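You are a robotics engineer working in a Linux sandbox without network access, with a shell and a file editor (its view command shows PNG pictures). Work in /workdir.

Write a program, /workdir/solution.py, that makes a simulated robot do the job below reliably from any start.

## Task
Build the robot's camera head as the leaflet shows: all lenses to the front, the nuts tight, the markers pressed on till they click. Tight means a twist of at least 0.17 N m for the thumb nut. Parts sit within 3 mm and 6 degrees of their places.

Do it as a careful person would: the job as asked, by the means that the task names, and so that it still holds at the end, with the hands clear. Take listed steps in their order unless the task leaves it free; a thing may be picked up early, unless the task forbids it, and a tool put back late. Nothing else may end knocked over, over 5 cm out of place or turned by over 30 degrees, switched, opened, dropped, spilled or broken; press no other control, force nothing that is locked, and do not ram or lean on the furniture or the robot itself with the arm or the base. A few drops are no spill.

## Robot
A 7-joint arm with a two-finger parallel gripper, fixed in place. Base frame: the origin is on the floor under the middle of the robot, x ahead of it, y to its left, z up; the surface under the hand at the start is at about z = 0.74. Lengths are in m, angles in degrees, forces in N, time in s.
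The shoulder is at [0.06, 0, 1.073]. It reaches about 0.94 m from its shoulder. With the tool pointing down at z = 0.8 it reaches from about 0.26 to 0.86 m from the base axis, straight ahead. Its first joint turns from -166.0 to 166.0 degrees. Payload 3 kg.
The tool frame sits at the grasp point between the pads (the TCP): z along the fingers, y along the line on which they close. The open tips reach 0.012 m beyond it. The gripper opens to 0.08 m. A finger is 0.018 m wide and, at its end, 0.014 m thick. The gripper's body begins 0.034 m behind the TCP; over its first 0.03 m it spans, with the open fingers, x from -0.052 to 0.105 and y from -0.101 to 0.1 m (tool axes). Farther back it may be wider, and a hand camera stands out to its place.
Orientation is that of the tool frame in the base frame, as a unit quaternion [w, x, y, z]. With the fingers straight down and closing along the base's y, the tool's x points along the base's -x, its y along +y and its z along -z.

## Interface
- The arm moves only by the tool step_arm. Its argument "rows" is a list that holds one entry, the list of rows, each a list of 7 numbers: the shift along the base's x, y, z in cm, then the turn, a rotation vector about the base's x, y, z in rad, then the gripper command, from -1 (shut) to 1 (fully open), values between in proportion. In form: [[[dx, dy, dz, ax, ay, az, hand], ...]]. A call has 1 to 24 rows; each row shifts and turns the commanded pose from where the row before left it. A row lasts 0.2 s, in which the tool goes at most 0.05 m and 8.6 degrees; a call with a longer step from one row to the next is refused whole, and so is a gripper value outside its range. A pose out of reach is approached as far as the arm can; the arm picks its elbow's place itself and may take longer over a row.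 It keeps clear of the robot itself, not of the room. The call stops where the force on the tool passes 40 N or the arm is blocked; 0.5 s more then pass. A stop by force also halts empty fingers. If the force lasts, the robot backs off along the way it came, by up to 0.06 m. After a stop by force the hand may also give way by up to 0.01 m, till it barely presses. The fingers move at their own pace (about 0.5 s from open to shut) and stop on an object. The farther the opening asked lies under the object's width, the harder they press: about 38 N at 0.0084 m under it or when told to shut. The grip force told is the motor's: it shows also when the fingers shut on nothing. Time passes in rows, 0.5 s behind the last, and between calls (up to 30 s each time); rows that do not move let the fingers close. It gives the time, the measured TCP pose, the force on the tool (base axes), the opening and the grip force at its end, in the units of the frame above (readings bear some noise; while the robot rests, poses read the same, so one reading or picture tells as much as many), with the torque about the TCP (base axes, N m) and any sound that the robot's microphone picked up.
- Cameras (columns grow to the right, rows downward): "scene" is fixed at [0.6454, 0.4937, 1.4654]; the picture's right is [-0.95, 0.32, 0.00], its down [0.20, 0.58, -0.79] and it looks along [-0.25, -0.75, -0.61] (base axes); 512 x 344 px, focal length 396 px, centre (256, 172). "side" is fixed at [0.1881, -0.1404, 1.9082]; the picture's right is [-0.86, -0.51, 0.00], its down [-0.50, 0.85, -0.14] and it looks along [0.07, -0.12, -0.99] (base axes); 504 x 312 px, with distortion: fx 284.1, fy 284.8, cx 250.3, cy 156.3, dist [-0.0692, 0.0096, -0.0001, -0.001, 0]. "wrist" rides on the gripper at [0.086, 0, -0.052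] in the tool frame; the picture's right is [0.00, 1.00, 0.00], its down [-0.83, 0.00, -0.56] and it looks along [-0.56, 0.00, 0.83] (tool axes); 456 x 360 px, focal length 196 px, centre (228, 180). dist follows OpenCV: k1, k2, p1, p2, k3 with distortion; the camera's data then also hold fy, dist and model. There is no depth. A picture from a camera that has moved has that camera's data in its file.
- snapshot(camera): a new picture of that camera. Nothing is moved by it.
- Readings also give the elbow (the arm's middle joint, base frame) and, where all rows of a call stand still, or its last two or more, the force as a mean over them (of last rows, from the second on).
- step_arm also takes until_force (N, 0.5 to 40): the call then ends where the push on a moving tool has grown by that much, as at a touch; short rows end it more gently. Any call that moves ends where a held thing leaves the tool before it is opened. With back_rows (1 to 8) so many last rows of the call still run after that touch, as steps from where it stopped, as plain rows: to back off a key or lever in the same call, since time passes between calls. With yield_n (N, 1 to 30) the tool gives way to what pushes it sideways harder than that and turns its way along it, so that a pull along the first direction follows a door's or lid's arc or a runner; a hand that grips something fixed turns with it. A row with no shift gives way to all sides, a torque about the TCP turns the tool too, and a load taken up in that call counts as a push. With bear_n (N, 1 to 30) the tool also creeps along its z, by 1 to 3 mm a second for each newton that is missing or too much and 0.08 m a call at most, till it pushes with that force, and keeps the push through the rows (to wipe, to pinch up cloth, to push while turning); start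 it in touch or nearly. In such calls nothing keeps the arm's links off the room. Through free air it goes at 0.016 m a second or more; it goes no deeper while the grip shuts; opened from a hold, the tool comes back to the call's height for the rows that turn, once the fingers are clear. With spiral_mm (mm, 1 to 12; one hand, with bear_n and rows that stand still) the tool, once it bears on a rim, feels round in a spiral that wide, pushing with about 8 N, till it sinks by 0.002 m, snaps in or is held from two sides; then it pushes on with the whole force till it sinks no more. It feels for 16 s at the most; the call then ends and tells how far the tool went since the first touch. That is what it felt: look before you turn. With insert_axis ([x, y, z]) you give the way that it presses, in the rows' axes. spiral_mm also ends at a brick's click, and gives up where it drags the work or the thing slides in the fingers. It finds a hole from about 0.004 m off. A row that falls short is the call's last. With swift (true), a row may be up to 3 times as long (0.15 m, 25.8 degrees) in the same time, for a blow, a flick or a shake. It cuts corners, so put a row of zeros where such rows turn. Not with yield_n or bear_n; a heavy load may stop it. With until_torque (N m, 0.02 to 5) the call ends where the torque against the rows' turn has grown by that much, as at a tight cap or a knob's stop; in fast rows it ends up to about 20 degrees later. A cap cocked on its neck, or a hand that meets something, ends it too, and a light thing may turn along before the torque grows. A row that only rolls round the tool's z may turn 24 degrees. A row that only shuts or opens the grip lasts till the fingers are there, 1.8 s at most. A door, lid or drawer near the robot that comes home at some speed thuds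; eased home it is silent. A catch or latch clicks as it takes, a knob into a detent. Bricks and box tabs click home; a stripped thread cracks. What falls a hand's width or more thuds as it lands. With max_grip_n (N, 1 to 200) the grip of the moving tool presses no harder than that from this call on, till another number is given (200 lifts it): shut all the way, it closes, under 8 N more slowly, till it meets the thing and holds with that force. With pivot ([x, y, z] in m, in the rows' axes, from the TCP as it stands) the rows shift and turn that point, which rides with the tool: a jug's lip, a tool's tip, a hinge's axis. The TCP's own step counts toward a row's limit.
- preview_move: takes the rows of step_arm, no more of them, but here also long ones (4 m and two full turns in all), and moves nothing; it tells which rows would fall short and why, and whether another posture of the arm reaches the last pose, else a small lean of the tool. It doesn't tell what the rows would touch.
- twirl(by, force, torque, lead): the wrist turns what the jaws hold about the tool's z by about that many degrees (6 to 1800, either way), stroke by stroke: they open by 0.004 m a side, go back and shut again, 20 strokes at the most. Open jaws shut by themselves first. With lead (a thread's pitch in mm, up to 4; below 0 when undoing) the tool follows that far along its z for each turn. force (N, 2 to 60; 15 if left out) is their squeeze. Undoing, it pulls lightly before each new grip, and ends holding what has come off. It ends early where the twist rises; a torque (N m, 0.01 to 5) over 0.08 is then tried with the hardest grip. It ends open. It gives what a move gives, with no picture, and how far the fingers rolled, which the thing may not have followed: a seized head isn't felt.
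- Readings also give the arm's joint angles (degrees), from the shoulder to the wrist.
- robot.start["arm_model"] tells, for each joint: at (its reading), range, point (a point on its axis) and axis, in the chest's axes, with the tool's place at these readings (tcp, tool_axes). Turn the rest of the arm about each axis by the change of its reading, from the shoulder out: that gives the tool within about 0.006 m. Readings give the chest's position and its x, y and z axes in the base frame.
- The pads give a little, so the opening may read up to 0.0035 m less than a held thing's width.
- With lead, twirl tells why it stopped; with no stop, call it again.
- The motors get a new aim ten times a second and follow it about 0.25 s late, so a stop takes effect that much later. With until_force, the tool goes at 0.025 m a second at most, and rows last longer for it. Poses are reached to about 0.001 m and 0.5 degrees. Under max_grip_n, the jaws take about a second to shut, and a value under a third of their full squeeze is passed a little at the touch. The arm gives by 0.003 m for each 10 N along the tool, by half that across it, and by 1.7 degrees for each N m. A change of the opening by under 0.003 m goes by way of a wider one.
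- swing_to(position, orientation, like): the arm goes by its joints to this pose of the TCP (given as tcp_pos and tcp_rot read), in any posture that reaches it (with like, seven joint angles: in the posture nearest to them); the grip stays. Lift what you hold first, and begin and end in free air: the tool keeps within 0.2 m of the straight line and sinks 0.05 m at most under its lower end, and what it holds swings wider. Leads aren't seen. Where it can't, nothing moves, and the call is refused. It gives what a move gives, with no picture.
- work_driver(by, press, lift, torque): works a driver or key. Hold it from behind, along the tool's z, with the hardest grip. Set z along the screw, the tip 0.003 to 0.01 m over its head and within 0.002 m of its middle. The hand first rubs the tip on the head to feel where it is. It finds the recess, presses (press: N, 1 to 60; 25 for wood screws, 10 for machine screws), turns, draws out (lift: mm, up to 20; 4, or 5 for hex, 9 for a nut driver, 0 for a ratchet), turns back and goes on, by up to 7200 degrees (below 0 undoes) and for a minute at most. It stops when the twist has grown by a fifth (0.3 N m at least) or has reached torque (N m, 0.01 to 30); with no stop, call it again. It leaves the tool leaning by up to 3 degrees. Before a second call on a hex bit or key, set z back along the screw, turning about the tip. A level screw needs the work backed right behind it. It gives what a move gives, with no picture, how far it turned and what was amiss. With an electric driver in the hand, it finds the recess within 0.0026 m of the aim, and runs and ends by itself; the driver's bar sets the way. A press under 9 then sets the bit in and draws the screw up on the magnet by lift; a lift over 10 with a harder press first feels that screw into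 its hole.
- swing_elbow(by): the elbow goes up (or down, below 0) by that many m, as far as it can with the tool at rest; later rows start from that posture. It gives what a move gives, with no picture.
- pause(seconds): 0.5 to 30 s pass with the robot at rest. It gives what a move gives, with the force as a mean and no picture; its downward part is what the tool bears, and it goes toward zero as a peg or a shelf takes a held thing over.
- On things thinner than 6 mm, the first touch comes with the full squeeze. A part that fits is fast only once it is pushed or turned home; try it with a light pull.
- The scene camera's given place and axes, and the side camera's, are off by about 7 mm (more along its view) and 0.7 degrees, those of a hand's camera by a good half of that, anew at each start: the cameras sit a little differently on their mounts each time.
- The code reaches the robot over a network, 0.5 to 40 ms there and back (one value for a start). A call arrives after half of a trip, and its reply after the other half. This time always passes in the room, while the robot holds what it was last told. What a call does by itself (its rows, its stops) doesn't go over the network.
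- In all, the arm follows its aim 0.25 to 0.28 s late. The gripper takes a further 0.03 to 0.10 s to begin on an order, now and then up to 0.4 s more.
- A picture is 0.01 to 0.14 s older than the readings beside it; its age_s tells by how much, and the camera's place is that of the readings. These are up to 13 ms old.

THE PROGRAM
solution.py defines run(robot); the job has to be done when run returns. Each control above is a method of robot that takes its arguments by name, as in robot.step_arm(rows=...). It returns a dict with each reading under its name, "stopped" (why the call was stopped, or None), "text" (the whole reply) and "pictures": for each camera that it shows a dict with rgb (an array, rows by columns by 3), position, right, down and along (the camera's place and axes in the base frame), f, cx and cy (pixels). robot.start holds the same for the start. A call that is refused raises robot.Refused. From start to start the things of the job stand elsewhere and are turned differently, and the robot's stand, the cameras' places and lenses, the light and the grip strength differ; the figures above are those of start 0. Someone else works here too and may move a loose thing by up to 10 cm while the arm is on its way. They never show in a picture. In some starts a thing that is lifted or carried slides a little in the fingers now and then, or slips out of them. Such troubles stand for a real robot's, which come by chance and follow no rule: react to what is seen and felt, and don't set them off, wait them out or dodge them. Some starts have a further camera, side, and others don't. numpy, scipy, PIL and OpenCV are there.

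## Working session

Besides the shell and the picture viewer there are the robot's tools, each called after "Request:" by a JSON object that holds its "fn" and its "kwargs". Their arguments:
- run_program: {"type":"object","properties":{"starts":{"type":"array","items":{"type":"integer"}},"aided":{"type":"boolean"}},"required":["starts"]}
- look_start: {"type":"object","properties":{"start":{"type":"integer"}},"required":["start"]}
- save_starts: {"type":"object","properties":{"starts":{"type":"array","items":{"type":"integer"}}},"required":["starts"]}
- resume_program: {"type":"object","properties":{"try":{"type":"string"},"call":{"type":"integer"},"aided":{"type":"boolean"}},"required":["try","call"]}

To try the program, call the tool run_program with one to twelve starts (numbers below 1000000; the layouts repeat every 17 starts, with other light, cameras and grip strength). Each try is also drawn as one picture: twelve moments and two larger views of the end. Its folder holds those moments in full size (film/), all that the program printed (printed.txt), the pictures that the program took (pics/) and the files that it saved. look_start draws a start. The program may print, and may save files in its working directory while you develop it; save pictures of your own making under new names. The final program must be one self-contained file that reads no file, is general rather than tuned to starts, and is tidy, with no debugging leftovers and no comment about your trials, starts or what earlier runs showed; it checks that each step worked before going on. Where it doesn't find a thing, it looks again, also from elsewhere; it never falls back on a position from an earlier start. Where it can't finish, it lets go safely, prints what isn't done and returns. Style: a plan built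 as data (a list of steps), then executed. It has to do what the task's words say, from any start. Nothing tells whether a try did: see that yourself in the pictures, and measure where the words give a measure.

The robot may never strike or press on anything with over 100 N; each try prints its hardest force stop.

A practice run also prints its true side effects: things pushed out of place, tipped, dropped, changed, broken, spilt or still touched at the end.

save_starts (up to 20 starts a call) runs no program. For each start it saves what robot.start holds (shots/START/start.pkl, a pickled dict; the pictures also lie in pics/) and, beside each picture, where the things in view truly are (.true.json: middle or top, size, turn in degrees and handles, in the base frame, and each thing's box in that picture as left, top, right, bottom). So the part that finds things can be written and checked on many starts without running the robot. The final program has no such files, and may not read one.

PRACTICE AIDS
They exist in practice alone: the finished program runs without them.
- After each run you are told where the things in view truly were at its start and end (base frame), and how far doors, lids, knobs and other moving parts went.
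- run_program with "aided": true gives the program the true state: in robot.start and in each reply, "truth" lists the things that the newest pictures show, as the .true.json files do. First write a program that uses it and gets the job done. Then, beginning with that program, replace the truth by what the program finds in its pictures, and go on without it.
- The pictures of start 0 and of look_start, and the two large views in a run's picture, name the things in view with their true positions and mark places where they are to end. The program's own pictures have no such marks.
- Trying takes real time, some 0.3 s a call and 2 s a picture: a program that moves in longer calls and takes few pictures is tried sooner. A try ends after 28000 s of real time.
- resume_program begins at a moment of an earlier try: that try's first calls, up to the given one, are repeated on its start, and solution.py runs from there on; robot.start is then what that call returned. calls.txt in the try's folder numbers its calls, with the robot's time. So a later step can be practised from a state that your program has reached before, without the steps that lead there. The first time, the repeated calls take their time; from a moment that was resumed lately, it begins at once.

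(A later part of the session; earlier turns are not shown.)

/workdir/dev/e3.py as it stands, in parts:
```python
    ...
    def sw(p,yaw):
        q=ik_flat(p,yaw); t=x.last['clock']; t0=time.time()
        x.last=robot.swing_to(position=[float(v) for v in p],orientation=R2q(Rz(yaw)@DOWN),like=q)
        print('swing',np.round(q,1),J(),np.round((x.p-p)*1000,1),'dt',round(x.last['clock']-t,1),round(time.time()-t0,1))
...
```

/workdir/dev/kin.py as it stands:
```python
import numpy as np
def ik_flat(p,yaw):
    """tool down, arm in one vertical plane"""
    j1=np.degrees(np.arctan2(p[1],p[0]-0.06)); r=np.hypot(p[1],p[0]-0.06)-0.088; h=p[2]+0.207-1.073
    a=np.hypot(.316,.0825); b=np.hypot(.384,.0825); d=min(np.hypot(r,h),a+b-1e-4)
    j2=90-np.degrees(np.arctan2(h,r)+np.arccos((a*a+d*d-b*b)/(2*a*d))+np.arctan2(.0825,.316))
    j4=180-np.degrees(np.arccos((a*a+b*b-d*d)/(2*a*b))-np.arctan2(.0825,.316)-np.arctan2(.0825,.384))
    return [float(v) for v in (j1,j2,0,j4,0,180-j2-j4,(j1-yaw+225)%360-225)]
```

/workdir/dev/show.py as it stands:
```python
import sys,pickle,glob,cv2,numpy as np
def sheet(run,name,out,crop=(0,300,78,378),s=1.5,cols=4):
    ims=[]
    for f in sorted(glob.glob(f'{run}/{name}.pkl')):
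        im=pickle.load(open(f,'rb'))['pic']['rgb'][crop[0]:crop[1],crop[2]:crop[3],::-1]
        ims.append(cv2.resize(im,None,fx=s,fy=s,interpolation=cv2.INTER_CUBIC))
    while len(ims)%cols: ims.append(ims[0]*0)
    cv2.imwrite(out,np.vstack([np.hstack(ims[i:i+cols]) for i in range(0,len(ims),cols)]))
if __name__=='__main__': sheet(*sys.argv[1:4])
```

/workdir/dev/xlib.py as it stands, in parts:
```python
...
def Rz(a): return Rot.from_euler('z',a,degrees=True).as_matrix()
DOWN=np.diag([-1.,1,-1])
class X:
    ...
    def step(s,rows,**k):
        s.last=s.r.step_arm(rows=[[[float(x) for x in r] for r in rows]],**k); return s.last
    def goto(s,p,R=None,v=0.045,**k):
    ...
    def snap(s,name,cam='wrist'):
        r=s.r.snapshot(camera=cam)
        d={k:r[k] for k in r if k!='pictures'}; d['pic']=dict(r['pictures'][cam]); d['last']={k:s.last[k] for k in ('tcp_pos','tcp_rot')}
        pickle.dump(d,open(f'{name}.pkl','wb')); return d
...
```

Request:
{"fn": "run_program", "kwargs": {"starts": [1,18,35]}}

```text
start 1: the program crashed; ended at 2 s after 2 calls; force stops 0; side effects: none; picture: runs/007_start1/film.png
truly, at the start (base frame, m): head base middle [0.534, 0.01, 0.793], turned 168.0 degrees; blue camera middle [0.565, 0.148, 0.756], turned -64.0 degrees; blue camera middle [0.53, 0.245, 0.756], turned -69.0 degrees; orange camera middle [0.625, 0.322, 0.757], turned 42.0 degrees; circuit board middle [0.333, 0.206, 0.751], turned 119.0 degrees; spacer middle [0.348, 0.313, 0.761], turned 132.0 degrees; spacer middle [0.499, 0.357, 0.761], turned 164.0 degrees; spacer middle [0.509, 0.143, 0.761], turned 87.0 degrees; spacer middle [0.674, 0.162, 0.761], turned -146.0 degrees; top plate middle [0.613, -0.293, 0.768], turned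 -107.0 degrees; depth sensor middle [0.569, -0.497, 0.753], turned -24.0 degrees; yellow lamp middle [0.384, -0.352, 0.755], turned -176.0 degrees; yellow lamp middle [0.365, -0.432, 0.755], turned -112.0 degrees; thumb nut middle [0.427, -0.127, 0.747], turned 124.0 degrees; thumb nut middle [0.417, -0.215, 0.747], turned -80.0 degrees; thumb nut middle [0.421, -0.292, 0.747], turned -75.0 degrees
truly, at the end (base frame, m): head base middle [0.534, 0.01, 0.793], turned 168.0 degrees; blue camera middle [0.565, 0.148, 0.756], turned -64.0 degrees; blue camera middle [0.53, 0.245, 0.756], turned -69.0 degrees; orange camera middle [0.625, 0.322, 0.757], turned 42.0 degrees; circuit board middle [0.333, 0.206, 0.751], turned 119.0 degrees; spacer middle [0.348, 0.313, 0.761], turned 132.0 degrees; spacer middle [0.499, 0.357, 0.761], turned 164.0 degrees; spacer middle [0.509, 0.143, 0.761], turned 87.0 degrees; spacer middle [0.674, 0.162, 0.761], turned -146.0 degrees; top plate middle [0.613, -0.293, 0.768], turned -107.0 degrees; depth sensor middle [0.569, -0.497, 0.753], turned -24.0 degrees; yellow lamp middle [0.384, -0.352, 0.755], turned -176.0 degrees; yellow lamp middle [0.365, -0.432, 0.755], turned -112.0 degrees; thumb nut middle [0.427, -0.127, 0.747], turned 124.0 degrees; thumb nut middle [0.417, -0.215, 0.747], turned -80.0 degrees; thumb nut middle [0.421, -0.292, 0.747], turned -75.0 degrees
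swing [-24.4  -0.6   0.  139.1   0.   41.5 -24.4] [-22.9, -0.7, -1.5, 139.2, 0.0, 41.5, -24.4] [-0.3  0.3  0. ] dt 2.3 1.6
Traceback (most recent call last):
  File "solution.py", line 66, in run
    sw([0.5,-0.2,0.95],0); sw([0.3,0.,0.95],90); sw([0.5,-0.2,0.95],0)
                           ~~^^^^^^^^^^^^^^^^^^
  File "solution.py", line 64, in sw
    x.last=robot.swing_to(position=[float(v) for v in p],orientation=R2q(Rz(yaw)@DOWN),like=q)
           ~~~~~~~~~~~~~~^^^^^^^^^^^^^^^^^^^^^^^^^^^^^^^^^^^^^^^^^^^^^^^^^^^^^^^^^^^^^^^^^^^^^
Refused: it found no way there; nothing moved

start 18: the program crashed; ended at 1 s after 2 calls; force stops 0; side effects: none; picture: runs/007_start18/film.png
truly, at the start (base frame, m): head base middle [0.534, 0.01, 0.793], turned 168.0 degrees; blue camera middle [0.565, 0.148, 0.756], turned -64.0 degrees; blue camera middle [0.53, 0.245, 0.756], turned -69.0 degrees; orange camera middle [0.625, 0.322, 0.757], turned 42.0 degrees; circuit board middle [0.333, 0.206, 0.751], turned 119.0 degrees; spacer middle [0.348, 0.313, 0.761], turned 132.0 degrees; spacer middle [0.499, 0.357, 0.761], turned 164.0 degrees; spacer middle [0.509, 0.143, 0.761], turned 87.0 degrees; spacer middle [0.674, 0.162, 0.761], turned -146.0 degrees; top plate middle [0.613, -0.293, 0.768], turned -107.0 degrees; depth sensor middle [0.569, -0.497, 0.753], turned -24.0 degrees; yellow lamp middle [0.384, -0.352, 0.755], turned -176.0 degrees; yellow lamp middle [0.365, -0.432, 0.755], turned -112.0 degrees; thumb nut middle [0.427, -0.127, 0.747], turned 124.0 degrees; thumb nut middle [0.417, -0.215, 0.747], turned -80.0 degrees; thumb nut middle [0.421, -0.292, 0.747], turned -75.0 degrees
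truly, at the end (base frame, m): head base middle [0.534, 0.01, 0.793], turned 168.0 degrees; blue camera middle [0.565, 0.148, 0.756], turned -64.0 degrees; blue camera middle [0.53, 0.245, 0.756], turned -69.0 degrees; orange camera middle [0.625, 0.322, 0.757], turned 42.0 degrees; circuit board middle [0.333, 0.206, 0.751], turned 119.0 degrees; spacer middle [0.348, 0.313, 0.761], turned 132.0 degrees; spacer middle [0.499, 0.357, 0.761], turned 164.0 degrees; spacer middle [0.509, 0.143, 0.761], turned 87.0 degrees; spacer middle [0.674, 0.162, 0.761], turned -146.0 degrees; top plate middle [0.613, -0.293, 0.768], turned -107.0 degrees; depth sensor middle [0.569, -0.497, 0.753], turned -24.0 degrees; yellow lamp middle [0.384, -0.352, 0.755], turned -176.0 degrees; yellow lamp middle [0.365, -0.432, 0.755], turned -112.0 degrees; thumb nut middle [0.427, -0.127, 0.747], turned 124.0 degrees; thumb nut middle [0.417, -0.215, 0.747], turned -80.0 degrees; thumb nut middle [0.421, -0.292, 0.747], turned -75.0 degrees
swing [-24.4  -0.6   0.  139.1   0.   41.5 -24.4] [-31.0, -0.4, 6.7, 138.9, -0.2, 41.6, -24.2] [ 0.8  0.2 -0.5] dt 1.1 0.9
Traceback (most recent call last):
  File "solution.py", line 66, in run
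    sw([0.5,-0.2,0.95],0); sw([0.3,0.,0.95],90); sw([0.5,-0.2,0.95],0)
                           ~~^^^^^^^^^^^^^^^^^^
  File "solution.py", line 64, in sw
    x.last=robot.swing_to(position=[float(v) for v in p],orientation=R2q(Rz(yaw)@DOWN),like=q)
           ~~~~~~~~~~~~~~^^^^^^^^^^^^^^^^^^^^^^^^^^^^^^^^^^^^^^^^^^^^^^^^^^^^^^^^^^^^^^^^^^^^^
Refused: it found no way there; nothing moved

start 35: the program crashed; ended at 2 s after 2 calls; force stops 0; side effects: none; picture: runs/007_start35/film.png
truly, at the start (base frame, m): head base middle [0.534, 0.01, 0.793], turned 168.0 degrees; blue camera middle [0.565, 0.148, 0.756], turned -64.0 degrees; blue camera middle [0.53, 0.245, 0.756], turned -69.0 degrees; orange camera middle [0.625, 0.322, 0.757], turned 42.0 degrees; circuit board middle [0.333, 0.206, 0.751], turned 119.0 degrees; spacer middle [0.348, 0.313, 0.761], turned 132.0 degrees; spacer middle [0.499, 0.357, 0.761], turned 164.0 degrees; spacer middle [0.509, 0.143, 0.761], turned 87.0 degrees; spacer middle [0.674, 0.162, 0.761], turned -146.0 degrees; top plate middle [0.613, -0.293, 0.768], turned -107.0 degrees; depth sensor middle [0.569, -0.497, 0.753], turned -24.0 degrees; yellow lamp middle [0.384, -0.352, 0.755], turned -176.0 degrees; yellow lamp middle [0.365, -0.432, 0.755], turned -112.0 degrees; thumb nut middle [0.427, -0.127, 0.747], turned 124.0 degrees; thumb nut middle [0.417, -0.215, 0.747], turned -80.0 degrees; thumb nut middle [0.421, -0.292, 0.747], turned -75.0 degrees
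truly, at the end (base frame, m): head base middle [0.534, 0.01, 0.793], turned 168.0 degrees; blue camera middle [0.565, 0.148, 0.756], turned -64.0 degrees; blue camera middle [0.53, 0.245, 0.756], turned -69.0 degrees; orange camera middle [0.625, 0.322, 0.757], turned 42.0 degrees; circuit board middle [0.333, 0.206, 0.751], turned 119.0 degrees; spacer middle [0.348, 0.313, 0.761], turned 132.0 degrees; spacer middle [0.499, 0.357, 0.761], turned 164.0 degrees; spacer middle [0.509, 0.143, 0.761], turned 87.0 degrees; spacer middle [0.674, 0.162, 0.761], turned -146.0 degrees; top plate middle [0.613, -0.293, 0.768], turned -107.0 degrees; depth sensor middle [0.569, -0.497, 0.753], turned -24.0 degrees; yellow lamp middle [0.384, -0.352, 0.755], turned -176.0 degrees; yellow lamp middle [0.365, -0.432, 0.755], turned -112.0 degrees; thumb nut middle [0.427, -0.127, 0.747], turned 124.0 degrees; thumb nut middle [0.417, -0.215, 0.747], turned -80.0 degrees; thumb nut middle [0.421, -0.292, 0.747], turned -75.0 degrees
swing [-24.4  -0.6   0.  139.1   0.   41.5 -24.4] [-22.9, -0.6, -1.5, 138.9, -0.3, 41.9, -24.4] [-0.1  0.4 -0.1] dt 1.6 1.3
Traceback (most recent call last):
  File "solution.py", line 66, in run
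    sw([0.5,-0.2,0.95],0); sw([0.3,0.,0.95],90); sw([0.5,-0.2,0.95],0)
                           ~~^^^^^^^^^^^^^^^^^^
  File "solution.py", line 64, in sw
    x.last=robot.swing_to(position=[float(v) for v in p],orientation=R2q(Rz(yaw)@DOWN),like=q)
           ~~~~~~~~~~~~~~^^^^^^^^^^^^^^^^^^^^^^^^^^^^^^^^^^^^^^^^^^^^^^^^^^^^^^^^^^^^^^^^^^^^^
Refused: it found no way there; nothing moved
```

```bash
cd /workdir; ls -l --time-style=full-iso runs/*/printed.txt; cat runs/007_start1/printed.txt
```

```text
-rw-r--r-- 1 agent agent 3994 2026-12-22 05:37:59.694477678 +0000 runs/003_start1/printed.txt
-rw-r--r-- 1 agent agent 3883 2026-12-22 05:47:54.553307035 +0000 runs/005_start1/printed.txt
-rw-r--r-- 1 agent agent 1348 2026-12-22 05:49:45.696547783 +0000 runs/006_start1/printed.txt
-rw-r--r-- 1 agent agent  998 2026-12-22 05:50:27.008585134 +0000 runs/007_start1/printed.txt
-rw-r--r-- 1 agent agent  998 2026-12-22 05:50:27.360761957 +0000 runs/007_start18/printed.txt
-rw-r--r-- 1 agent agent  999 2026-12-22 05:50:27.836548848 +0000 runs/007_start35/printed.txt
swing [-24.4  -0.6   0.  139.1   0.   41.5 -24.4] [-22.9, -0.7, -1.5, 139.2, 0.0, 41.5, -24.4] [-0.3  0.3  0. ] dt 2.3 1.6
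Traceback (most recent call last):
  File "solution.py", line 66, in run
    sw([0.5,-0.2,0.95],0); sw([0.3,0.,0.95],90); sw([0.5,-0.2,0.95],0)
                           ~~^^^^^^^^^^^^^^^^^^
  File "solution.py", line 64, in sw
    x.last=robot.swing_to(position=[float(v) for v in p],orientation=R2q(Rz(yaw)@DOWN),like=q)
           ~~~~~~~~~~~~~~^^^^^^^^^^^^^^^^^^^^^^^^^^^^^^^^^^^^^^^^^^^^^^^^^^^^^^^^^^^^^^^^^^^^^
Refused: it found no way there; nothing moved
```

```bash
cd /workdir; sed -i 's/ sw(\[0.3,0.,0.95\],90); sw(\[0.5,-0.2,0.95\],0)//' dev/e3.py; cat >> dev/e3.py <<'EOF'
    s=robot.start['pictures']['scene']; print(s['position'],s['along'])
    a=s['along'].copy()
    p=s['position']+a*0.55+s['down']*0.04
    print(p)
    y=np.degrees(np.arctan2(a[1],a[0]))
    for k,(dy,h) in enumerate(((90,1),(180,1),(180,-1),(270,1))):
        x.hand=h; x.step([[0,0,0,0,0,0,h]])
        R=Rz(y+dy)@DOWN; tilt=Rot.from_rotvec(s['right']*np.arcsin(a[2])).as_matrix()
        sw(p,y+dy); x.goto(p,tilt@R); x.snap(f'hs{k}','scene'); print(x.R.T@a)
EOF
cat dev/xlib.py dev/kin.py dev/e3.py > solution.py
```

```text
(no output)
```

Request:
{"fn": "run_program", "kwargs": {"starts": [1]}}

```text
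start 1: the program ran to its end; ended at 161 s after 166 calls; force stops 0; side effects: none; picture: runs/008_start1/film.png
truly, at the start (base frame, m): head base middle [0.534, 0.01, 0.793], turned 168.0 degrees; blue camera middle [0.565, 0.148, 0.756], turned -64.0 degrees; blue camera middle [0.53, 0.245, 0.756], turned -69.0 degrees; orange camera middle [0.625, 0.322, 0.757], turned 42.0 degrees; circuit board middle [0.333, 0.206, 0.751], turned 119.0 degrees; spacer middle [0.348, 0.313, 0.761], turned 132.0 degrees; spacer middle [0.499, 0.357, 0.761], turned 164.0 degrees; spacer middle [0.509, 0.143, 0.761], turned 87.0 degrees; spacer middle [0.674, 0.162, 0.761], turned -146.0 degrees; top plate middle [0.613, -0.293, 0.768], turned -107.0 degrees; depth sensor middle [0.569, -0.497, 0.753], turned -24.0 degrees; yellow lamp middle [0.384, -0.352, 0.755], turned -176.0 degrees; yellow lamp middle [0.365, -0.432, 0.755], turned -112.0 degrees; thumb nut middle [0.427, -0.127, 0.747], turned 124.0 degrees; thumb nut middle [0.417, -0.215, 0.747], turned -80.0 degrees; thumb nut middle [0.421, -0.292, 0.747], turned -75.0 degrees
truly, at the end (base frame, m): head base middle [0.534, 0.01, 0.793], turned 168.0 degrees; blue camera middle [0.565, 0.148, 0.756], turned -64.0 degrees; blue camera middle [0.53, 0.245, 0.756], turned -69.0 degrees; orange camera middle [0.625, 0.322, 0.757], turned 42.0 degrees; circuit board middle [0.333, 0.206, 0.751], turned 119.0 degrees; spacer middle [0.348, 0.313, 0.761], turned 132.0 degrees; spacer middle [0.499, 0.357, 0.761], turned 164.0 degrees; spacer middle [0.509, 0.143, 0.761], turned 87.0 degrees; spacer middle [0.674, 0.162, 0.761], turned -146.0 degrees; top plate middle [0.613, -0.293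, 0.768], turned -107.0 degrees; depth sensor middle [0.569, -0.497, 0.753], turned -24.0 degrees; yellow lamp middle [0.384, -0.352, 0.755], turned -176.0 degrees; yellow lamp middle [0.365, -0.432, 0.755], turned -112.0 degrees; thumb nut middle [0.417, -0.215, 0.747], turned -80.0 degrees; thumb nut middle [0.421, -0.292, 0.747], turned -75.0 degrees; thumb nut middle [0.493, -0.35, 0.747], turned -97.0 degrees
00:0.0,2.4,0.0 1.75:0.0,2.4,0.0 1.50:0.4,1.3,-0.1 1.25:0.4,1.5,-0.1 1.00:0.4,1.4,-0.1 0.75:0.4,1.5,-0.1 0.50:-0.3,0.8,0.2 0.25:-0.2,0.8,0.2 0.00:0.0,-0.1,0.2 -0.25:0.0,0.0,0.2 -0.50:0.0,0.0,0.2 -0.75:0.0,0.0,0.2 -1.00:0.0,0.0,0.2
axis 2 0.25:0.4,-1.3,-0.3 0.50:0.3,-1.2,-0.2 0.75:0.4,-1.2,-0.2 1.00:0.4,-0.9,0.8 1.25:0.4,-0.9,0.7 1.50:0.4,-0.9,0.7 1.75:0.4,-0.9,0.7 2.00:0.4,-0.9,0.7 2.25:0.5,-0.9,0.7 2.50:0.4,-0.9,0.7 2.75:0.6,-0.9,2.1 3.00:0.6,-0.9,1.9 2.75:0.6,-0.9,1.9 2.50:0.6,-0.9,1.9 2.25:0.6,-0.9,1.9 2.00:0.6,-0.9,1.9 1.75:0.6,-0.9,1.9 1.50:0.5,-1.0,0.7 1.25:0.5,-1.0,0.9 1.00:0.6,-1.0,0.8 0.75:0.6,-1.0,0.8 0.50:0.5,-0.9,-0.4 0.25:0.5,-0.9,-0.2 0.00:0.6,-0.9,-0.2 -0.25:0.5,-0.9,-0.3 -0.50:0.0,-0.4,-1.1 -0.75:0.0,-0.8,-0.9 -1.00:0.0,-0.8,-0.9
swing [-24.4  -1.7   0.  138.7   0.   43.  -24.4] [-20.1, -1.6, -4.3, 138.6, -0.2, 43.1, -24.4] [ 0.  -0.2 -0.2] dt 0.8 1.1
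0.002 1 -0.4,0.1,-0.0>-0.4,-0.0,-0.1  0.2,-0.4,-0.0>0.3,-0.3,-0.0  -0.1,-0.7,-0.3>-0.2,-0.8,-0.3  0.1,0.5,-0.4>0.1,0.5,-0.5  -0.1,-0.2,0.7>-0.1,-0.1,0.6  -0.1,0.0,0.2>-0.1,0.1,0.2
0.005 1 -0.4,-0.4,-0.2>-0.4,-0.1,-0.3  -0.7,-0.2,-0.2>-0.6,-0.1,-0.3  -0.1,-0.2,-0.1>-0.3,0.0,-0.3  -0.2,0.1,-0.2>-0.3,0.1,-0.2  -0.0,0.2,-0.7>0.1,0.3,-0.8  0.1,1.0,-0.9>0.2,0.8,-0.9
0.005 5 0.2,-0.3,-0.1>0.1,-0.1,-0.3  -0.1,-0.4,0.3>-0.2,-0.3,0.2  0.1,0.1,-0.4>-0.0,-0.1,-0.4  0.6,0.1,-0.3>0.6,-0.0,-0.5  0.8,0.7,0.6>0.8,0.6,0.8  0.4,-0.4,0.1>0.5,-0.2,-0.0
0.02 1 -0.2,0.2,-0.6>0.0,0.2,-0.5  0.9,-0.4,0.7>0.9,-0.1,0.7  0.7,-0.0,0.3>0.6,-0.1,0.2  -0.0,-0.2,0.5>0.2,-0.1,0.7  -0.0,0.4,0.7>-0.2,0.2,0.6  -0.6,0.5,0.9>-0.2,0.6,0.7
0.02 8 0.6,0.8,0.5>0.5,0.8,0.4  0.4,1.5,-0.4>0.5,1.5,-0.4  0.3,1.0,-0.3>0.3,0.7,-0.3  0.4,0.9,-0.1>0.6,1.0,0.1  0.9,0.7,-1.0>1.0,0.7,-1.0  0.7,1.5,-0.9>0.6,1.5,-0.9
[0.123  0.6322 1.4858] [ 0.2998 -0.6427 -0.705 ]
[0.27597  0.304275 1.069682]
swing [ 54.6 -31.    0.  149.3   0.   61.7  29.6] [52.8, -31.1, 1.7, 149.4, 0.9, 61.6, 28.8] [-0.5 -0.2  0.3] dt 3.0 1.8
[ 3.92345415e-03 -9.99976267e-01  6.34758423e-04]
swing [ 54.6 -31.    0.  149.3   0.   61.7 -60.4] [54.1, -31.2, 0.5, 149.6, 0.3, 61.3, -60.9] [-0.2 -0.2 -0.1] dt 2.1 1.6
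[ 0.99998188 -0.00146244  0.00155938]
swing [ 54.6 -31.    0.  149.3   0.   61.7 -60.4] [54.2, -31.0, 0.4, 149.4, 0.2, 61.7, -60.5] [-0.1 -0.2  0.3] dt 1.6 1.1
[9.99980368e-01 5.06996361e-04 2.70877966e-03]
swing [  54.6  -31.     0.   149.3    0.    61.7 -150.4] [55.2, -30.9, -0.4, 149.3, -0.4, 61.8, -150.1] [-0.4 -0.3 -0.3] dt 2.1 1.5
[ 0.00461973  0.99995783 -0.00559768]
```

```bash
cd /workdir; head -40 runs/008_start1/printed.txt | sed -n '15,25p'
```

```text
roll .1 [-20.3, -0.5, -4.2, 139.0, 0.1, 41.7, -110.7]
swing [-24.4  -0.6   0.  139.1   0.   41.5 -24.4] [-20.2, -0.6, -4.2, 139.1, -0.1, 41.6, -24.3] [-0.2  0.4  0. ] dt 2.7 2.0
axis 0 0.25:-0.1,0.0,0.1 0.50:-0.1,0.0,0.0 0.75:-0.1,0.0,0.0 1.00:1.4,-0.6,-0.1 1.25:1.4,-0.6,0.1 1.50:1.4,-0.6,0.1 1.75:1.4,-0.6,0.0 2.00:1.4,-0.6,0.0 2.25:1.4,-0.6,0.0 2.50:1.4,-0.6,0.0 2.75:2.5,-0.1,-0.2 3.00:2.5,-0.2,-0.1 2.75:2.5,-0.2,-0.1 2.50:2.5,-0.2,-0.1 2.25:2.5,-0.2,-0.1 2.00:1.4,-0.8,0.2 1.75:1.4,-0.7,0.1 1.50:1.4,-0.7,0.1 1.25:1.4,-0.7,0.1 1.00:1.4,-0.7,0.1 0.75:1.4,-0.7,0.1 0.50:0.5,-1.3,0.3 0.25:0.6,-1.2,0.2 0.00:0.5,-1.2,0.2 -0.25:0.1,-0.2,0.2 -0.50:0.0,-0.3,0.1 -0.75:0.0,-0.3,0.1 -1.00:-0.8,-0.6,0.1
axis 1 0.25:0.0,0.0,-0.1 0.50:0.0,0.0,-0.1 0.75:0.0,0.0,0.0 1.00:0.5,1.5,-0.1 1.25:0.5,1.4,0.0 1.50:0.5,1.4,0.0 1.75:0.5,1.3,-0.1 2.00:0.5,1.4,-0.1 2.25:0.5,1.3,0.0 2.50:0.0,2.4,-0.1 2.75:0.0,2.4,0.0 3.00:0.0,2.4,0.0 2.75:0.0,2.4,0.0 2.50:0.0,2.4,0.0 2.25:0.0,2.4,0.0 2.00:0.0,2.4,0.0 1.75:0.0,2.4,0.0 1.50:0.4,1.3,-0.1 1.25:0.4,1.5,-0.1 1.00:0.4,1.4,-0.1 0.75:0.4,1.5,-0.1 0.50:-0.3,0.8,0.2 0.25:-0.2,0.8,0.2 0.00:0.0,-0.1,0.2 -0.25:0.0,0.0,0.2 -0.50:0.0,0.0,0.2 -0.75:0.0,0.0,0.2 -1.00:0.0,0.0,0.2
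axis 2 0.25:0.4,-1.3,-0.3 0.50:0.3,-1.2,-0.2 0.75:0.4,-1.2,-0.2 1.00:0.4,-0.9,0.8 1.25:0.4,-0.9,0.7 1.50:0.4,-0.9,0.7 1.75:0.4,-0.9,0.7 2.00:0.4,-0.9,0.7 2.25:0.5,-0.9,0.7 2.50:0.4,-0.9,0.7 2.75:0.6,-0.9,2.1 3.00:0.6,-0.9,1.9 2.75:0.6,-0.9,1.9 2.50:0.6,-0.9,1.9 2.25:0.6,-0.9,1.9 2.00:0.6,-0.9,1.9 1.75:0.6,-0.9,1.9 1.50:0.5,-1.0,0.7 1.25:0.5,-1.0,0.9 1.00:0.6,-1.0,0.8 0.75:0.6,-1.0,0.8 0.50:0.5,-0.9,-0.4 0.25:0.5,-0.9,-0.2 0.00:0.6,-0.9,-0.2 -0.25:0.5,-0.9,-0.3 -0.50:0.0,-0.4,-1.1 -0.75:0.0,-0.8,-0.9 -1.00:0.0,-0.8,-0.9
swing [-24.4  -1.7   0.  138.7   0.   43.  -24.4] [-20.1, -1.6, -4.3, 138.6, -0.2, 43.1, -24.4] [ 0.  -0.2 -0.2] dt 0.8 1.1
0.002 1 -0.4,0.1,-0.0>-0.4,-0.0,-0.1  0.2,-0.4,-0.0>0.3,-0.3,-0.0  -0.1,-0.7,-0.3>-0.2,-0.8,-0.3  0.1,0.5,-0.4>0.1,0.5,-0.5  -0.1,-0.2,0.7>-0.1,-0.1,0.6  -0.1,0.0,0.2>-0.1,0.1,0.2
0.005 1 -0.4,-0.4,-0.2>-0.4,-0.1,-0.3  -0.7,-0.2,-0.2>-0.6,-0.1,-0.3  -0.1,-0.2,-0.1>-0.3,0.0,-0.3  -0.2,0.1,-0.2>-0.3,0.1,-0.2  -0.0,0.2,-0.7>0.1,0.3,-0.8  0.1,1.0,-0.9>0.2,0.8,-0.9
0.005 5 0.2,-0.3,-0.1>0.1,-0.1,-0.3  -0.1,-0.4,0.3>-0.2,-0.3,0.2  0.1,0.1,-0.4>-0.0,-0.1,-0.4  0.6,0.1,-0.3>0.6,-0.0,-0.5  0.8,0.7,0.6>0.8,0.6,0.8  0.4,-0.4,0.1>0.5,-0.2,-0.0
0.02 1 -0.2,0.2,-0.6>0.0,0.2,-0.5  0.9,-0.4,0.7>0.9,-0.1,0.7  0.7,-0.0,0.3>0.6,-0.1,0.2  -0.0,-0.2,0.5>0.2,-0.1,0.7  -0.0,0.4,0.7>-0.2,0.2,0.6  -0.6,0.5,0.9>-0.2,0.6,0.7
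0.02 8 0.6,0.8,0.5>0.5,0.8,0.4  0.4,1.5,-0.4>0.5,1.5,-0.4  0.3,1.0,-0.3>0.3,0.7,-0.3  0.4,0.9,-0.1>0.6,1.0,0.1  0.9,0.7,-1.0>1.0,0.7,-1.0  0.7,1.5,-0.9>0.6,1.5,-0.9
```

```bash
cd /workdir; sed -n 12,15p runs/008_start1/printed.txt
python3 -c "
import sys;sys.path.insert(0,'dev');from tools import *
ims=[]
for k in (0,1,2):
    d=pickle.load(open(f'runs/008_start1/hs{k}.pkl','rb'));p=d['pic'];t=np.array(d['last']['tcp_pos']);R=Rot.from_quat(np.roll(d['last']['tcp_rot'],-1)).as_matrix()
    g=np.arange(-130,130,0.5)/1000;h=np.arange(-260,30,0.5)/1000
    G,H=np.meshgrid(g,h);P=t+G[...,None]*R[:,0 if k==0 else 1]+H[...,None]*R[:,2]-p['position']
    z=P@p['along'];u=P@p['right']/z*p['f']+p['cx']-.5;v=P@p['down']/z*p['f']+p['cy']-.5
    im=cv2.remap(p['rgb'][...,::-1].copy(),u.astype('f4'),v.astype('f4'),cv2.INTER_CUBIC)
    for a in range(-120,130,20):
        cv2.putText(im,str(a),((a+130)*2-10,575),0,.35,(0,255,255))
        for b in range(-260,30,20): cv2.circle(im,((a+130)*2,(b+260)*2),1,(0,0,255),-1)
    for b in range(-260,30,20):cv2.putText(im,str(b),(0,(b+260)*2+4),0,.35,(0,255,255))
    ims.append(im)
cv2.imwrite('v/a.png',np.hstack(ims))
"
```

```text
chest axes: [[1.0, 0.0, 0.0], [0.0, 1.0, 0.0], [0.0, 0.0, 1.0]]
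roll .3 [-21.6, -0.6, -2.9, 139.0, 0.0, 41.7, -110.3]
roll -.1 [-21.5, -0.7, -3.0, 139.2, 0.0, 41.3, -24.4]
roll .1 [-20.3, -0.5, -4.2, 139.0, 0.1, 41.7, -110.7]
```

View /workdir/v/a.png

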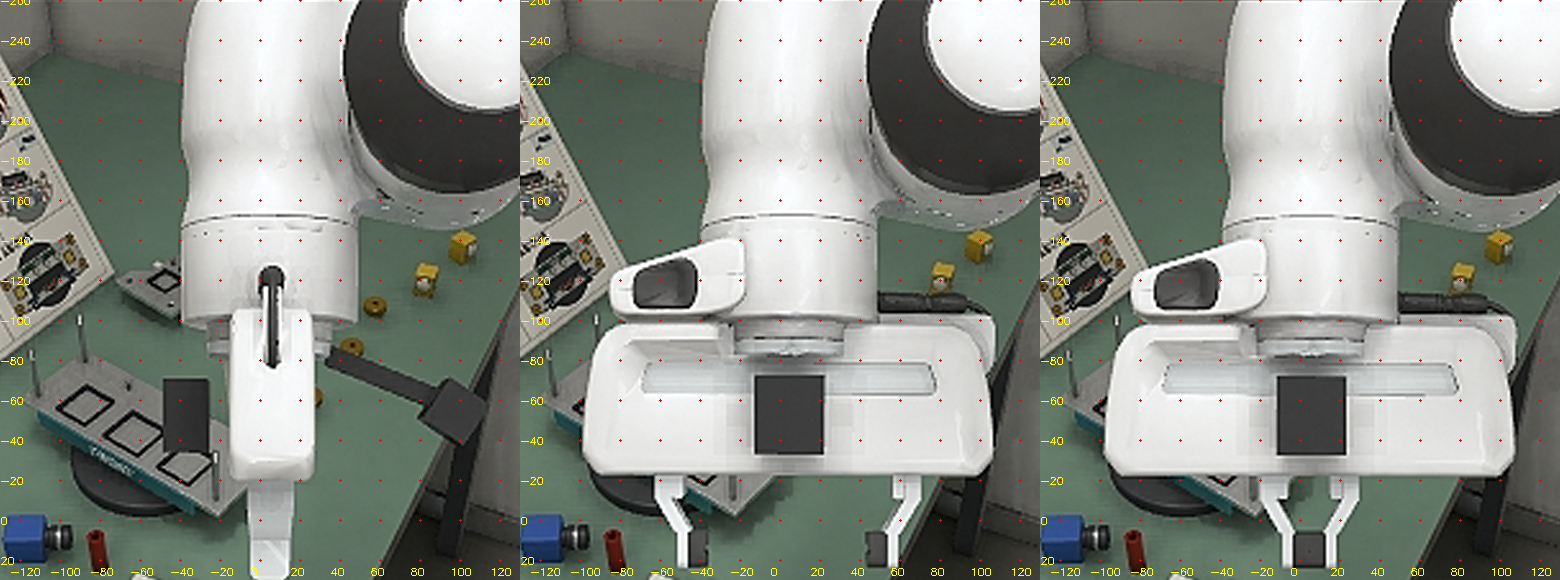

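```bash
cd /workdir
mkdir -p src; cat > src/a_geometry.py <<'EOF'
import itertools
from collections import namedtuple

import cv2
import numpy as np
from scipy.optimize import least_squares
from scipy.spatial import ConvexHull
from scipy.spatial.transform import Rotation

MM = 0.001
UP = np.array([0.0, 0.0, 1.0])


# ---------------------------------------------------------------- frames

def frame(position=(0, 0, 0), rotation=np.eye(3)):
    pose = np.eye(4)
    pose[:3, :3], pose[:3, 3] = rotation, position
    return pose


def turn(axis, degrees):
    """The frame that is turned about its x, y or z axis."""
    c, s = np.cos(np.radians(degrees)), np.sin(np.radians(degrees))
    i, j = {"x": (1, 2), "y": (2, 0), "z": (0, 1)}[axis]
    pose = np.eye(4)
    pose[i, i], pose[i, j], pose[j, i], pose[j, j] = c, -s, s, c
    return pose


def at(x=0.0, y=0.0, z=0.0):
    """The frame that is shifted by so many mm."""
    return frame(np.array([x, y, z]) * MM)


def twist(six):
    """The frame that is shifted by the first three numbers and turned by the last three."""
    return frame(six[:3], cv2.Rodrigues(np.array(six[3:], float))[0])


def inverse(pose):
    return frame(-pose[:3, :3].T @ pose[:3, 3], pose[:3, :3].T)


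def apply(pose, points):
    return points @ pose[:3, :3].T + pose[:3, 3]


def shifted(pose, by):
    return frame(pose[:3, 3] + by, pose[:3, :3])


def rotation_between(a, b):
    """The rotation vector, in base axes, that turns frame a into frame b."""
    return Rotation.from_matrix(b[:3, :3] @ a[:3, :3].T).as_rotvec()


def unit(v):
    return v / np.maximum(np.linalg.norm(v, axis=-1, keepdims=True), 1e-12)


def angle_between(a, b):
    return np.degrees(np.arccos(np.clip(unit(a) @ unit(b), -1, 1)))


def heading(pose):
    return np.degrees(np.arctan2(pose[1, 0], pose[0, 0]))


def wrap(degrees):
    return (degrees + 180) % 360 - 180


# ---------------------------------------------------------------- shapes

Solid = namedtuple("Solid", "points paint traced")


def box(x, y, z, paint, bevel=0.0, traced=True):
    """A box over the given ranges in mm, its edges rounded by the bevel."""
    low, high = np.array([x, y, z], float).T
    signs = np.array(list(itertools.product((-1, 1), repeat=3)))
    core = (low + high) / 2 + signs * ((high - low) / 2 - bevel)
    outward = unit(np.array(list(itertools.product((0, 1), repeat=3))[1:], float))
    points = core[:, None] + bevel * signs[:, None] * outward
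    return Solid(np.unique(points.reshape(-1, 3), axis=0) * MM, paint, traced)


def lathe(profile, paint, where=np.eye(4), sides=20, traced=True):
    """A solid of revolution from (radius, height) pairs in mm."""
    a = np.arange(sides) * 2 * np.pi / sides
    mean = 2 / (1 + np.cos(np.pi / sides))
    points = [(mean * r * np.cos(t), mean * r * np.sin(t), z) for r, z in profile for t in a]
    return Solid(apply(where, np.array(points) * MM), paint, traced)


def rod(radius, z, paint, where=np.eye(4), sides=20, traced=True):
    return lathe([(radius, z[0]), (radius, z[1])], paint, where, sides, traced)


def ball(radius, z, paint):
    a = np.radians(np.arange(-81, 82, 18))
    return lathe(list(zip(1.006 * radius * np.cos(a), z + 1.006 * radius * np.sin(a))), paint)


def prism(outline, z, paint, traced=True):
    return Solid(np.array([(x, y, h) for x, y in outline for h in z]) * MM, paint, traced)


class Model:
    """A thing made of painted convex solids."""

    def __init__(self, solids, spacing=1.5 * MM):
        self.solids = solids
        planes, self.first, edges = [], [], []
        for index, solid in enumerate(solids):
            hull = ConvexHull(solid.points)
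            self.first.append(sum(map(len, planes)))
            planes.append(np.unique(hull.equations.round(7) + 0.0, axis=0))
            if solid.traced:
                edges += self._edges(hull, index, spacing)
        self.planes = np.vstack(planes)
        self.paints = np.array([PAINT[s.paint] for s in solids])
        self.corners = np.vstack([s.points for s in solids])
        self.middle = (self.corners.min(0) + self.corners.max(0)) / 2
        self.radius = np.linalg.norm(self.corners - self.middle, axis=1).max()
        self.edges = np.array(edges).reshape(-1, 14)

    @staticmethod
    def _edges(hull, index, spacing):
        """Rows of point, direction, the normals of both faces, length and solid."""
        rows = []
        for face, (corners, neighbours) in enumerate(zip(hull.simplices, hull.neighbors)):
            for k, other in enumerate(neighbours):
                n, m = hull.equations[face, :3], hull.equations[other, :3]
                if other > face and n @ m < 0.99999:
                    a, b = hull.points[np.delete(corners, k)]
                    length = np.linalg.norm(b - a)
                    count = max(1, round(length / spacing))
                    rows += [(*(a + (b - a) * (i + 0.5) / count), *((b - a) / length), *n, *m,
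                              length / count, index) for i in range(count)]
        return rows

    def cast(self, origin, rays):
        """How far each ray runs till it meets the model, and the solid that it meets."""
        reach, which = np.full(len(rays), np.inf), np.zeros(len(rays), int)
        offset = self.middle - origin
        near = np.flatnonzero(offset @ offset - (rays @ offset) ** 2 < self.radius ** 2)
        if len(near):
            slope = (self.planes[:, :3] @ rays[near].T).astype(np.float32)
            slope[slope == 0] = 1e-12
            run = (-(self.planes[:, :3] @ origin + self.planes[:, 3])).astype(np.float32)[:, None] / slope
            enter = np.maximum.reduceat(np.where(slope < 0, run, -np.inf), self.first)
            leave = np.minimum.reduceat(np.where(slope > 0, run, np.inf), self.first)
            enter[(enter > leave) | (enter < 0)] = np.inf
            reach[near], which[near] = enter.min(0), enter.argmin(0)
        return reach, which

    def outline(self, eye):
        """The edge samples that bound a solid as seen from the eye, with the way out of it."""
        sight = eye - self.edges[:, :3]
        a, b = (sight * self.edges[:, 6:9]).sum(1), (sight * self.edges[:, 9:12]).sum(1)
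        rows = self.edges[a * b < 0]
        outward = unit(np.cross(rows[:, 3:6], eye - rows[:, :3]))
        outward *= np.sign((outward * (rows[:, 6:9] + rows[:, 9:12])).sum(1))[:, None]
        return rows[:, :3], rows[:, 3:6], outward, rows[:, 12], rows[:, 13].astype(int)

EOF
cat > src/b_parts.py <<'EOF'

# ---------------------------------------------------------------- the parts
# Sizes in mm. Each part's origin lies under the middle of its body, its front faces -y.

COLOURS = {
    "table": (100, 128, 102), "metal": (160, 158, 155), "white": (205, 203, 195), "ball": (150, 150, 150),
    "dark": (34, 34, 34), "foot": (62, 62, 64), "steel": (95, 95, 95), "teal": (28, 85, 90),
    "blue": (38, 62, 125), "orange": (170, 78, 32), "red": (115, 28, 20), "yellow": (150, 118, 24),
    "brass": (125, 88, 22), "bore": (42, 22, 12), "green": (40, 88, 48), "hand": (130, 134, 134),
}
PAINT = {name: index for index, name in enumerate(COLOURS)}
FORWARD = turn("x", 90)
STUDS = [(-108, -32), (-108, 32), (108, -32), (108, 32)]
DECK = 40.0
RIM = 4.0


def pocket(x, y, width, depth, floor, paint, wall=3.0):
    """Four low walls round a place of the given inner size."""
    a, b, z = width / 2, depth / 2, (floor, floor + RIM)
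    return [box((x - a - wall, x + a + wall), (y + s * b, y + s * (b + wall))[::s], z, paint) for s in (-1, 1)] + \
           [box((x + s * a, x + s * (a + wall))[::s], (y - b - wall, y + b + wall), z, paint) for s in (-1, 1)]


def base_solids():
    solids = [box((-120, 120), (-44, 44), (DECK - 5, DECK), "metal"),
              rod(74, (0, 12), "foot", sides=40, traced=False),
              box((-96, 96), (-47, -44), (DECK - 20, DECK), "teal", traced=False)]
    for x, width, depth in ((-62, 32, 36), (0, 38, 36), (62, 32, 36)):
        solids += pocket(x, -16, width, depth, DECK, "dark")
    solids += [rod(3, (DECK, 105), "steel", at(x, y), 12, traced=False) for x, y in STUDS]
    solids += [rod(2.5, (DECK, DECK + 10), "steel", at(x, 28), 12, traced=False) for x in (-46, 46)]
    return solids

EOF
cat > src/c_vision.py <<'EOF'

# ---------------------------------------------------------------- pictures

LIGHT_WEIGHT = 0.5


def tones(rgb):
    """Colours as log lightness and two log ratios, in which a colour cast is a mere shift."""
    log = np.log(np.asarray(rgb, np.float32) + np.float32(12))
    r, g, b = log[..., 0], log[..., 1], log[..., 2]
    return np.stack([LIGHT_WEIGHT * (r + g + b) / 3, r - g, b - g], axis=-1)


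TONES = tones(list(COLOURS.values()))


class View:
    """One picture and the camera that took it."""

    def __init__(self, picture, correction=np.eye(4)):
        self.rgb = np.asarray(picture["rgb"], np.float32)
        axes = np.array([picture["right"], picture["down"], picture["along"]]).T
        self.told = frame(picture["position"], Rotation.from_matrix(axes).as_matrix())
        self.pose = self.told @ correction
        self.focal = np.array([picture["f"], picture.get("fy", picture["f"])], float)
        self.centre = np.array([picture["cx"], picture["cy"]]) - 0.5
        self.size = np.array(self.rgb.shape[1::-1])
        if picture.get("dist") is not None:
            matrix = np.array([[self.focal[0], 0, self.centre[0]], [0, self.focal[1], self.centre[1]], [0, 0, 1]])
            self.rgb = cv2.undistort(self.rgb, matrix, np.array(picture["dist"], float))
        self.blockers = []

    @property
    def eye(self):
        return self.pose[:3, 3]

    def project(self, points):
        local = (points - self.eye) @ self.pose[:3, :3]
        return local[..., :2] / np.maximum(local[..., 2:], 1e-3) * self.focal + self.centre

    def rays(self, pixels):
        flat = (np.asarray(pixels, float) - self.centre) / self.focal
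        return unit(np.concatenate([flat, np.ones_like(flat[..., :1])], -1) @ self.pose[:3, :3].T)

    def on_level(self, pixels, z):
        rays = self.rays(pixels)
        return self.eye + rays * ((z - self.eye[2]) / np.minimum(rays[..., 2:], -1e-3))

    def shows(self, pixels, margin=2):
        return ((pixels >= margin) & (pixels <= self.size - 1 - margin)).all(-1)

    def sample(self, image, pixels):
        grid = np.ascontiguousarray(pixels, np.float32)
        return cv2.remap(image, grid, None, cv2.INTER_LINEAR, borderMode=cv2.BORDER_REPLICATE)

    def cast(self, things, pixels):
        """For each pixel the distance to the nearest of the (model, pose) things, its paint and index."""
        rays = self.rays(pixels)
        reach, paint = np.full(len(rays), np.inf), np.full(len(rays), PAINT["table"])
        owner = np.full(len(rays), -1)
        for index, (model, pose) in enumerate(things):
            run, solid = model.cast((self.eye - pose[:3, 3]) @ pose[:3, :3], rays @ pose[:3, :3])
            nearer = run < reach
            reach[nearer], paint[nearer], owner[nearer] = run[nearer], model.paints[solid[nearer]], index
        return reach, paint, owner


# ---------------------------------------------------------------- fitting models to edges

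Outline = namedtuple("Outline", "points normals weights inside outside")


def visible_outline(view, model, pose, others=(), most=400):
    """The model's edge points at which the picture should change from one paint to another."""
    points, along, outward, lengths, solids = model.outline((view.eye - pose[:3, 3]) @ pose[:3, :3])
    world = apply(pose, points)
    pixels = view.project(world)
    tangent = view.project(apply(pose, points + 1e-4 * along)) - pixels
    normals = unit(tangent[:, ::-1] * [1, -1])
    normals *= np.sign((normals * (view.project(apply(pose, points + 1e-4 * outward)) - pixels)).sum(1))[:, None]
    weights = np.linalg.norm(tangent, axis=1) * lengths / 1e-4
    keep = np.flatnonzero(view.shows(pixels, 3))
    keep = keep[::max(1, len(keep) // most)]
    things = [(model, pose), *others, *view.blockers]
    sides = pixels[keep] + np.array([-0.25, 0.35, 1.6])[:, None, None] * normals[keep]
    reach, paint, owner = (a.reshape(3, -1) for a in view.cast(things, sides.reshape(-1, 2)))
    distance = np.linalg.norm(world[keep] - view.eye, axis=1)
    inside = model.paints[solids[keep]]
    good = (owner[0] == 0) & (paint[0] == inside) & (paint[1] != inside) & (paint[2] != inside)
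    good &= (reach[1] > distance - 1.0 * MM) & ((owner[2] <= 0) | (reach[2] > distance - 3 * MM))
    keep = keep[good]
    return Outline(points[keep], normals[keep], weights[keep], inside[good], paint[1][good])


def find_edges(view, outline, pose, span):
    """Searches across the outline for the expected change of colour: its pixels and its clearness."""
    pixels = view.project(apply(pose, outline.points))
    steps = np.arange(-round(2 * span) - 5, round(2 * span) + 6) / 2
    line = pixels[:, None] + steps[:, None] * outline.normals[:, None]
    beside = outline.normals[:, None, ::-1] * [0.7, -0.7]
    rgb = sum(view.sample(view.rgb, line + k * beside) for k in (-1, 0, 1)) / 3
    tone = tones(rgb)
    expected = TONES[outline.outside] - TONES[outline.inside]
    size = np.maximum(np.linalg.norm(expected, axis=1), 0.2)[:, None]
    change = tone[:, 8:-2] - tone[:, 2:-8]
    match = (change * unit(expected)[:, None]).sum(2)
    match = np.maximum(match, 0) ** 2 / (np.linalg.norm(change, axis=2) + 1e-6) / size
    best = (np.minimum(match, 1 + 0.2 * match) * np.exp(-0.5 * (steps[5:-5] / (span + 0.5)) ** 2)).argmax(1)
    rows = np.arange(len(best))[:, None]
    window = rgb[rows, best[:, None] + np.arange(11)]
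    direction = unit(window[:, 8] - window[:, 2])
    slope = np.maximum(((window[:, 2:] - window[:, :-2]) * direction[:, None]).sum(2), 0) ** 2 + 1e-6
    slope *= np.array([0.1, 0.5, 0.9, 1, 1, 1, 0.9, 0.5, 0.1])
    offset = steps[5 + best] + (slope * (np.arange(9) - 4) / 2).sum(1) / slope.sum(1)
    return pixels + offset[:, None] * outline.normals, np.clip(match[rows[:, 0], best] / 0.4, 0, 1)

EOF
cat > dev/lib.py <<'EOF'
import glob,pickle,sys,time,json
for _f in sorted(glob.glob('/workdir/src/*.py')): exec(compile(open(_f).read(),_f,'exec'))
def load(f,corr=np.eye(4)):
    d=pickle.load(open(f,'rb')); v=View(d['pic'],corr); v.name=f
    v.tool=frame(d['last']['tcp_pos'],Rotation.from_quat(np.roll(d['last']['tcp_rot'],-1)).as_matrix()); return v
def rectify(v,pose,z,xr,yr,s=4,grid=10):
    X,Y=np.meshgrid(np.arange(xr[0],xr[1],1/s),np.arange(yr[1],yr[0],-1/s))
    im=cv2.remap(v.rgb,v.project(apply(pose,np.stack([X,Y,X*0+z],-1)*MM)).astype('f4'),None,cv2.INTER_CUBIC).clip(0,255).astype('u1')[...,::-1].copy()
    if grid:
      for a in range(int(np.ceil(xr[0]/grid))*grid,xr[1],grid):
        for b in range(int(np.ceil(yr[0]/grid))*grid,yr[1],grid): cv2.circle(im,(int((a-xr[0])*s),int((yr[1]-b)*s)),1+(a==0 or b==0),(0,0,255),-1)
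    return im
def draw(v,items,s=3,pad=15,others=(),size=None):
    im=cv2.resize(v.rgb.clip(0,255).astype('u1')[...,::-1],None,fx=s,fy=s,interpolation=cv2.INTER_CUBIC); allp=[]
    for m,p in items:
        o=visible_outline(v,m,p,others,most=2000); px=v.project(apply(p,o.points)); allp.append(px)
        for q in px: cv2.circle(im,tuple(np.round((q+.5)*s*8-4).astype(int)),6,(0,255,255),-1,shift=3)
    P=np.vstack(allp)
    if size:
        c=(P.min(0)+P.max(0))/2 if len(P) else v.size/2
        return cv2.getRectSubPix(im,(size[0],size[1]),tuple((c*s).tolist()))
    return im
EOF
cat > dev/cal1.py <<'EOF'
exec(open('dev/lib.py').read())
V=[load(f) for f in sorted(glob.glob('runs/005_start1/base*_*.pkl'))]
M=[inverse(v.tool)@v.told for v in V]; print(np.round(np.mean([m[:3,3] for m in M],0)*1e3,2),np.round(np.std([m[:3,3] for m in M],0)*1e3,2)); print(np.round(np.mean([m[:3,:3] for m in M],0),4))
B=Model(base_solids()); P=frame([0.534,0.01,0.74])@turn('z',168)
cv2.imwrite('v/a.png',np.vstack([np.hstack([draw(V[i],[(B,P)],2) for i in ii]) for ii in ((0,2),(4,5))]))
EOF
python3 dev/cal1.py
```

```text
[ 8.640e+01  7.000e-02 -5.253e+01] [0.22 0.17 0.12]
[[ 8.000e-04 -8.269e-01 -5.624e-01]
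 [ 1.000e+00  7.000e-04  4.000e-04]
 [ 0.000e+00 -5.624e-01  8.269e-01]]
```

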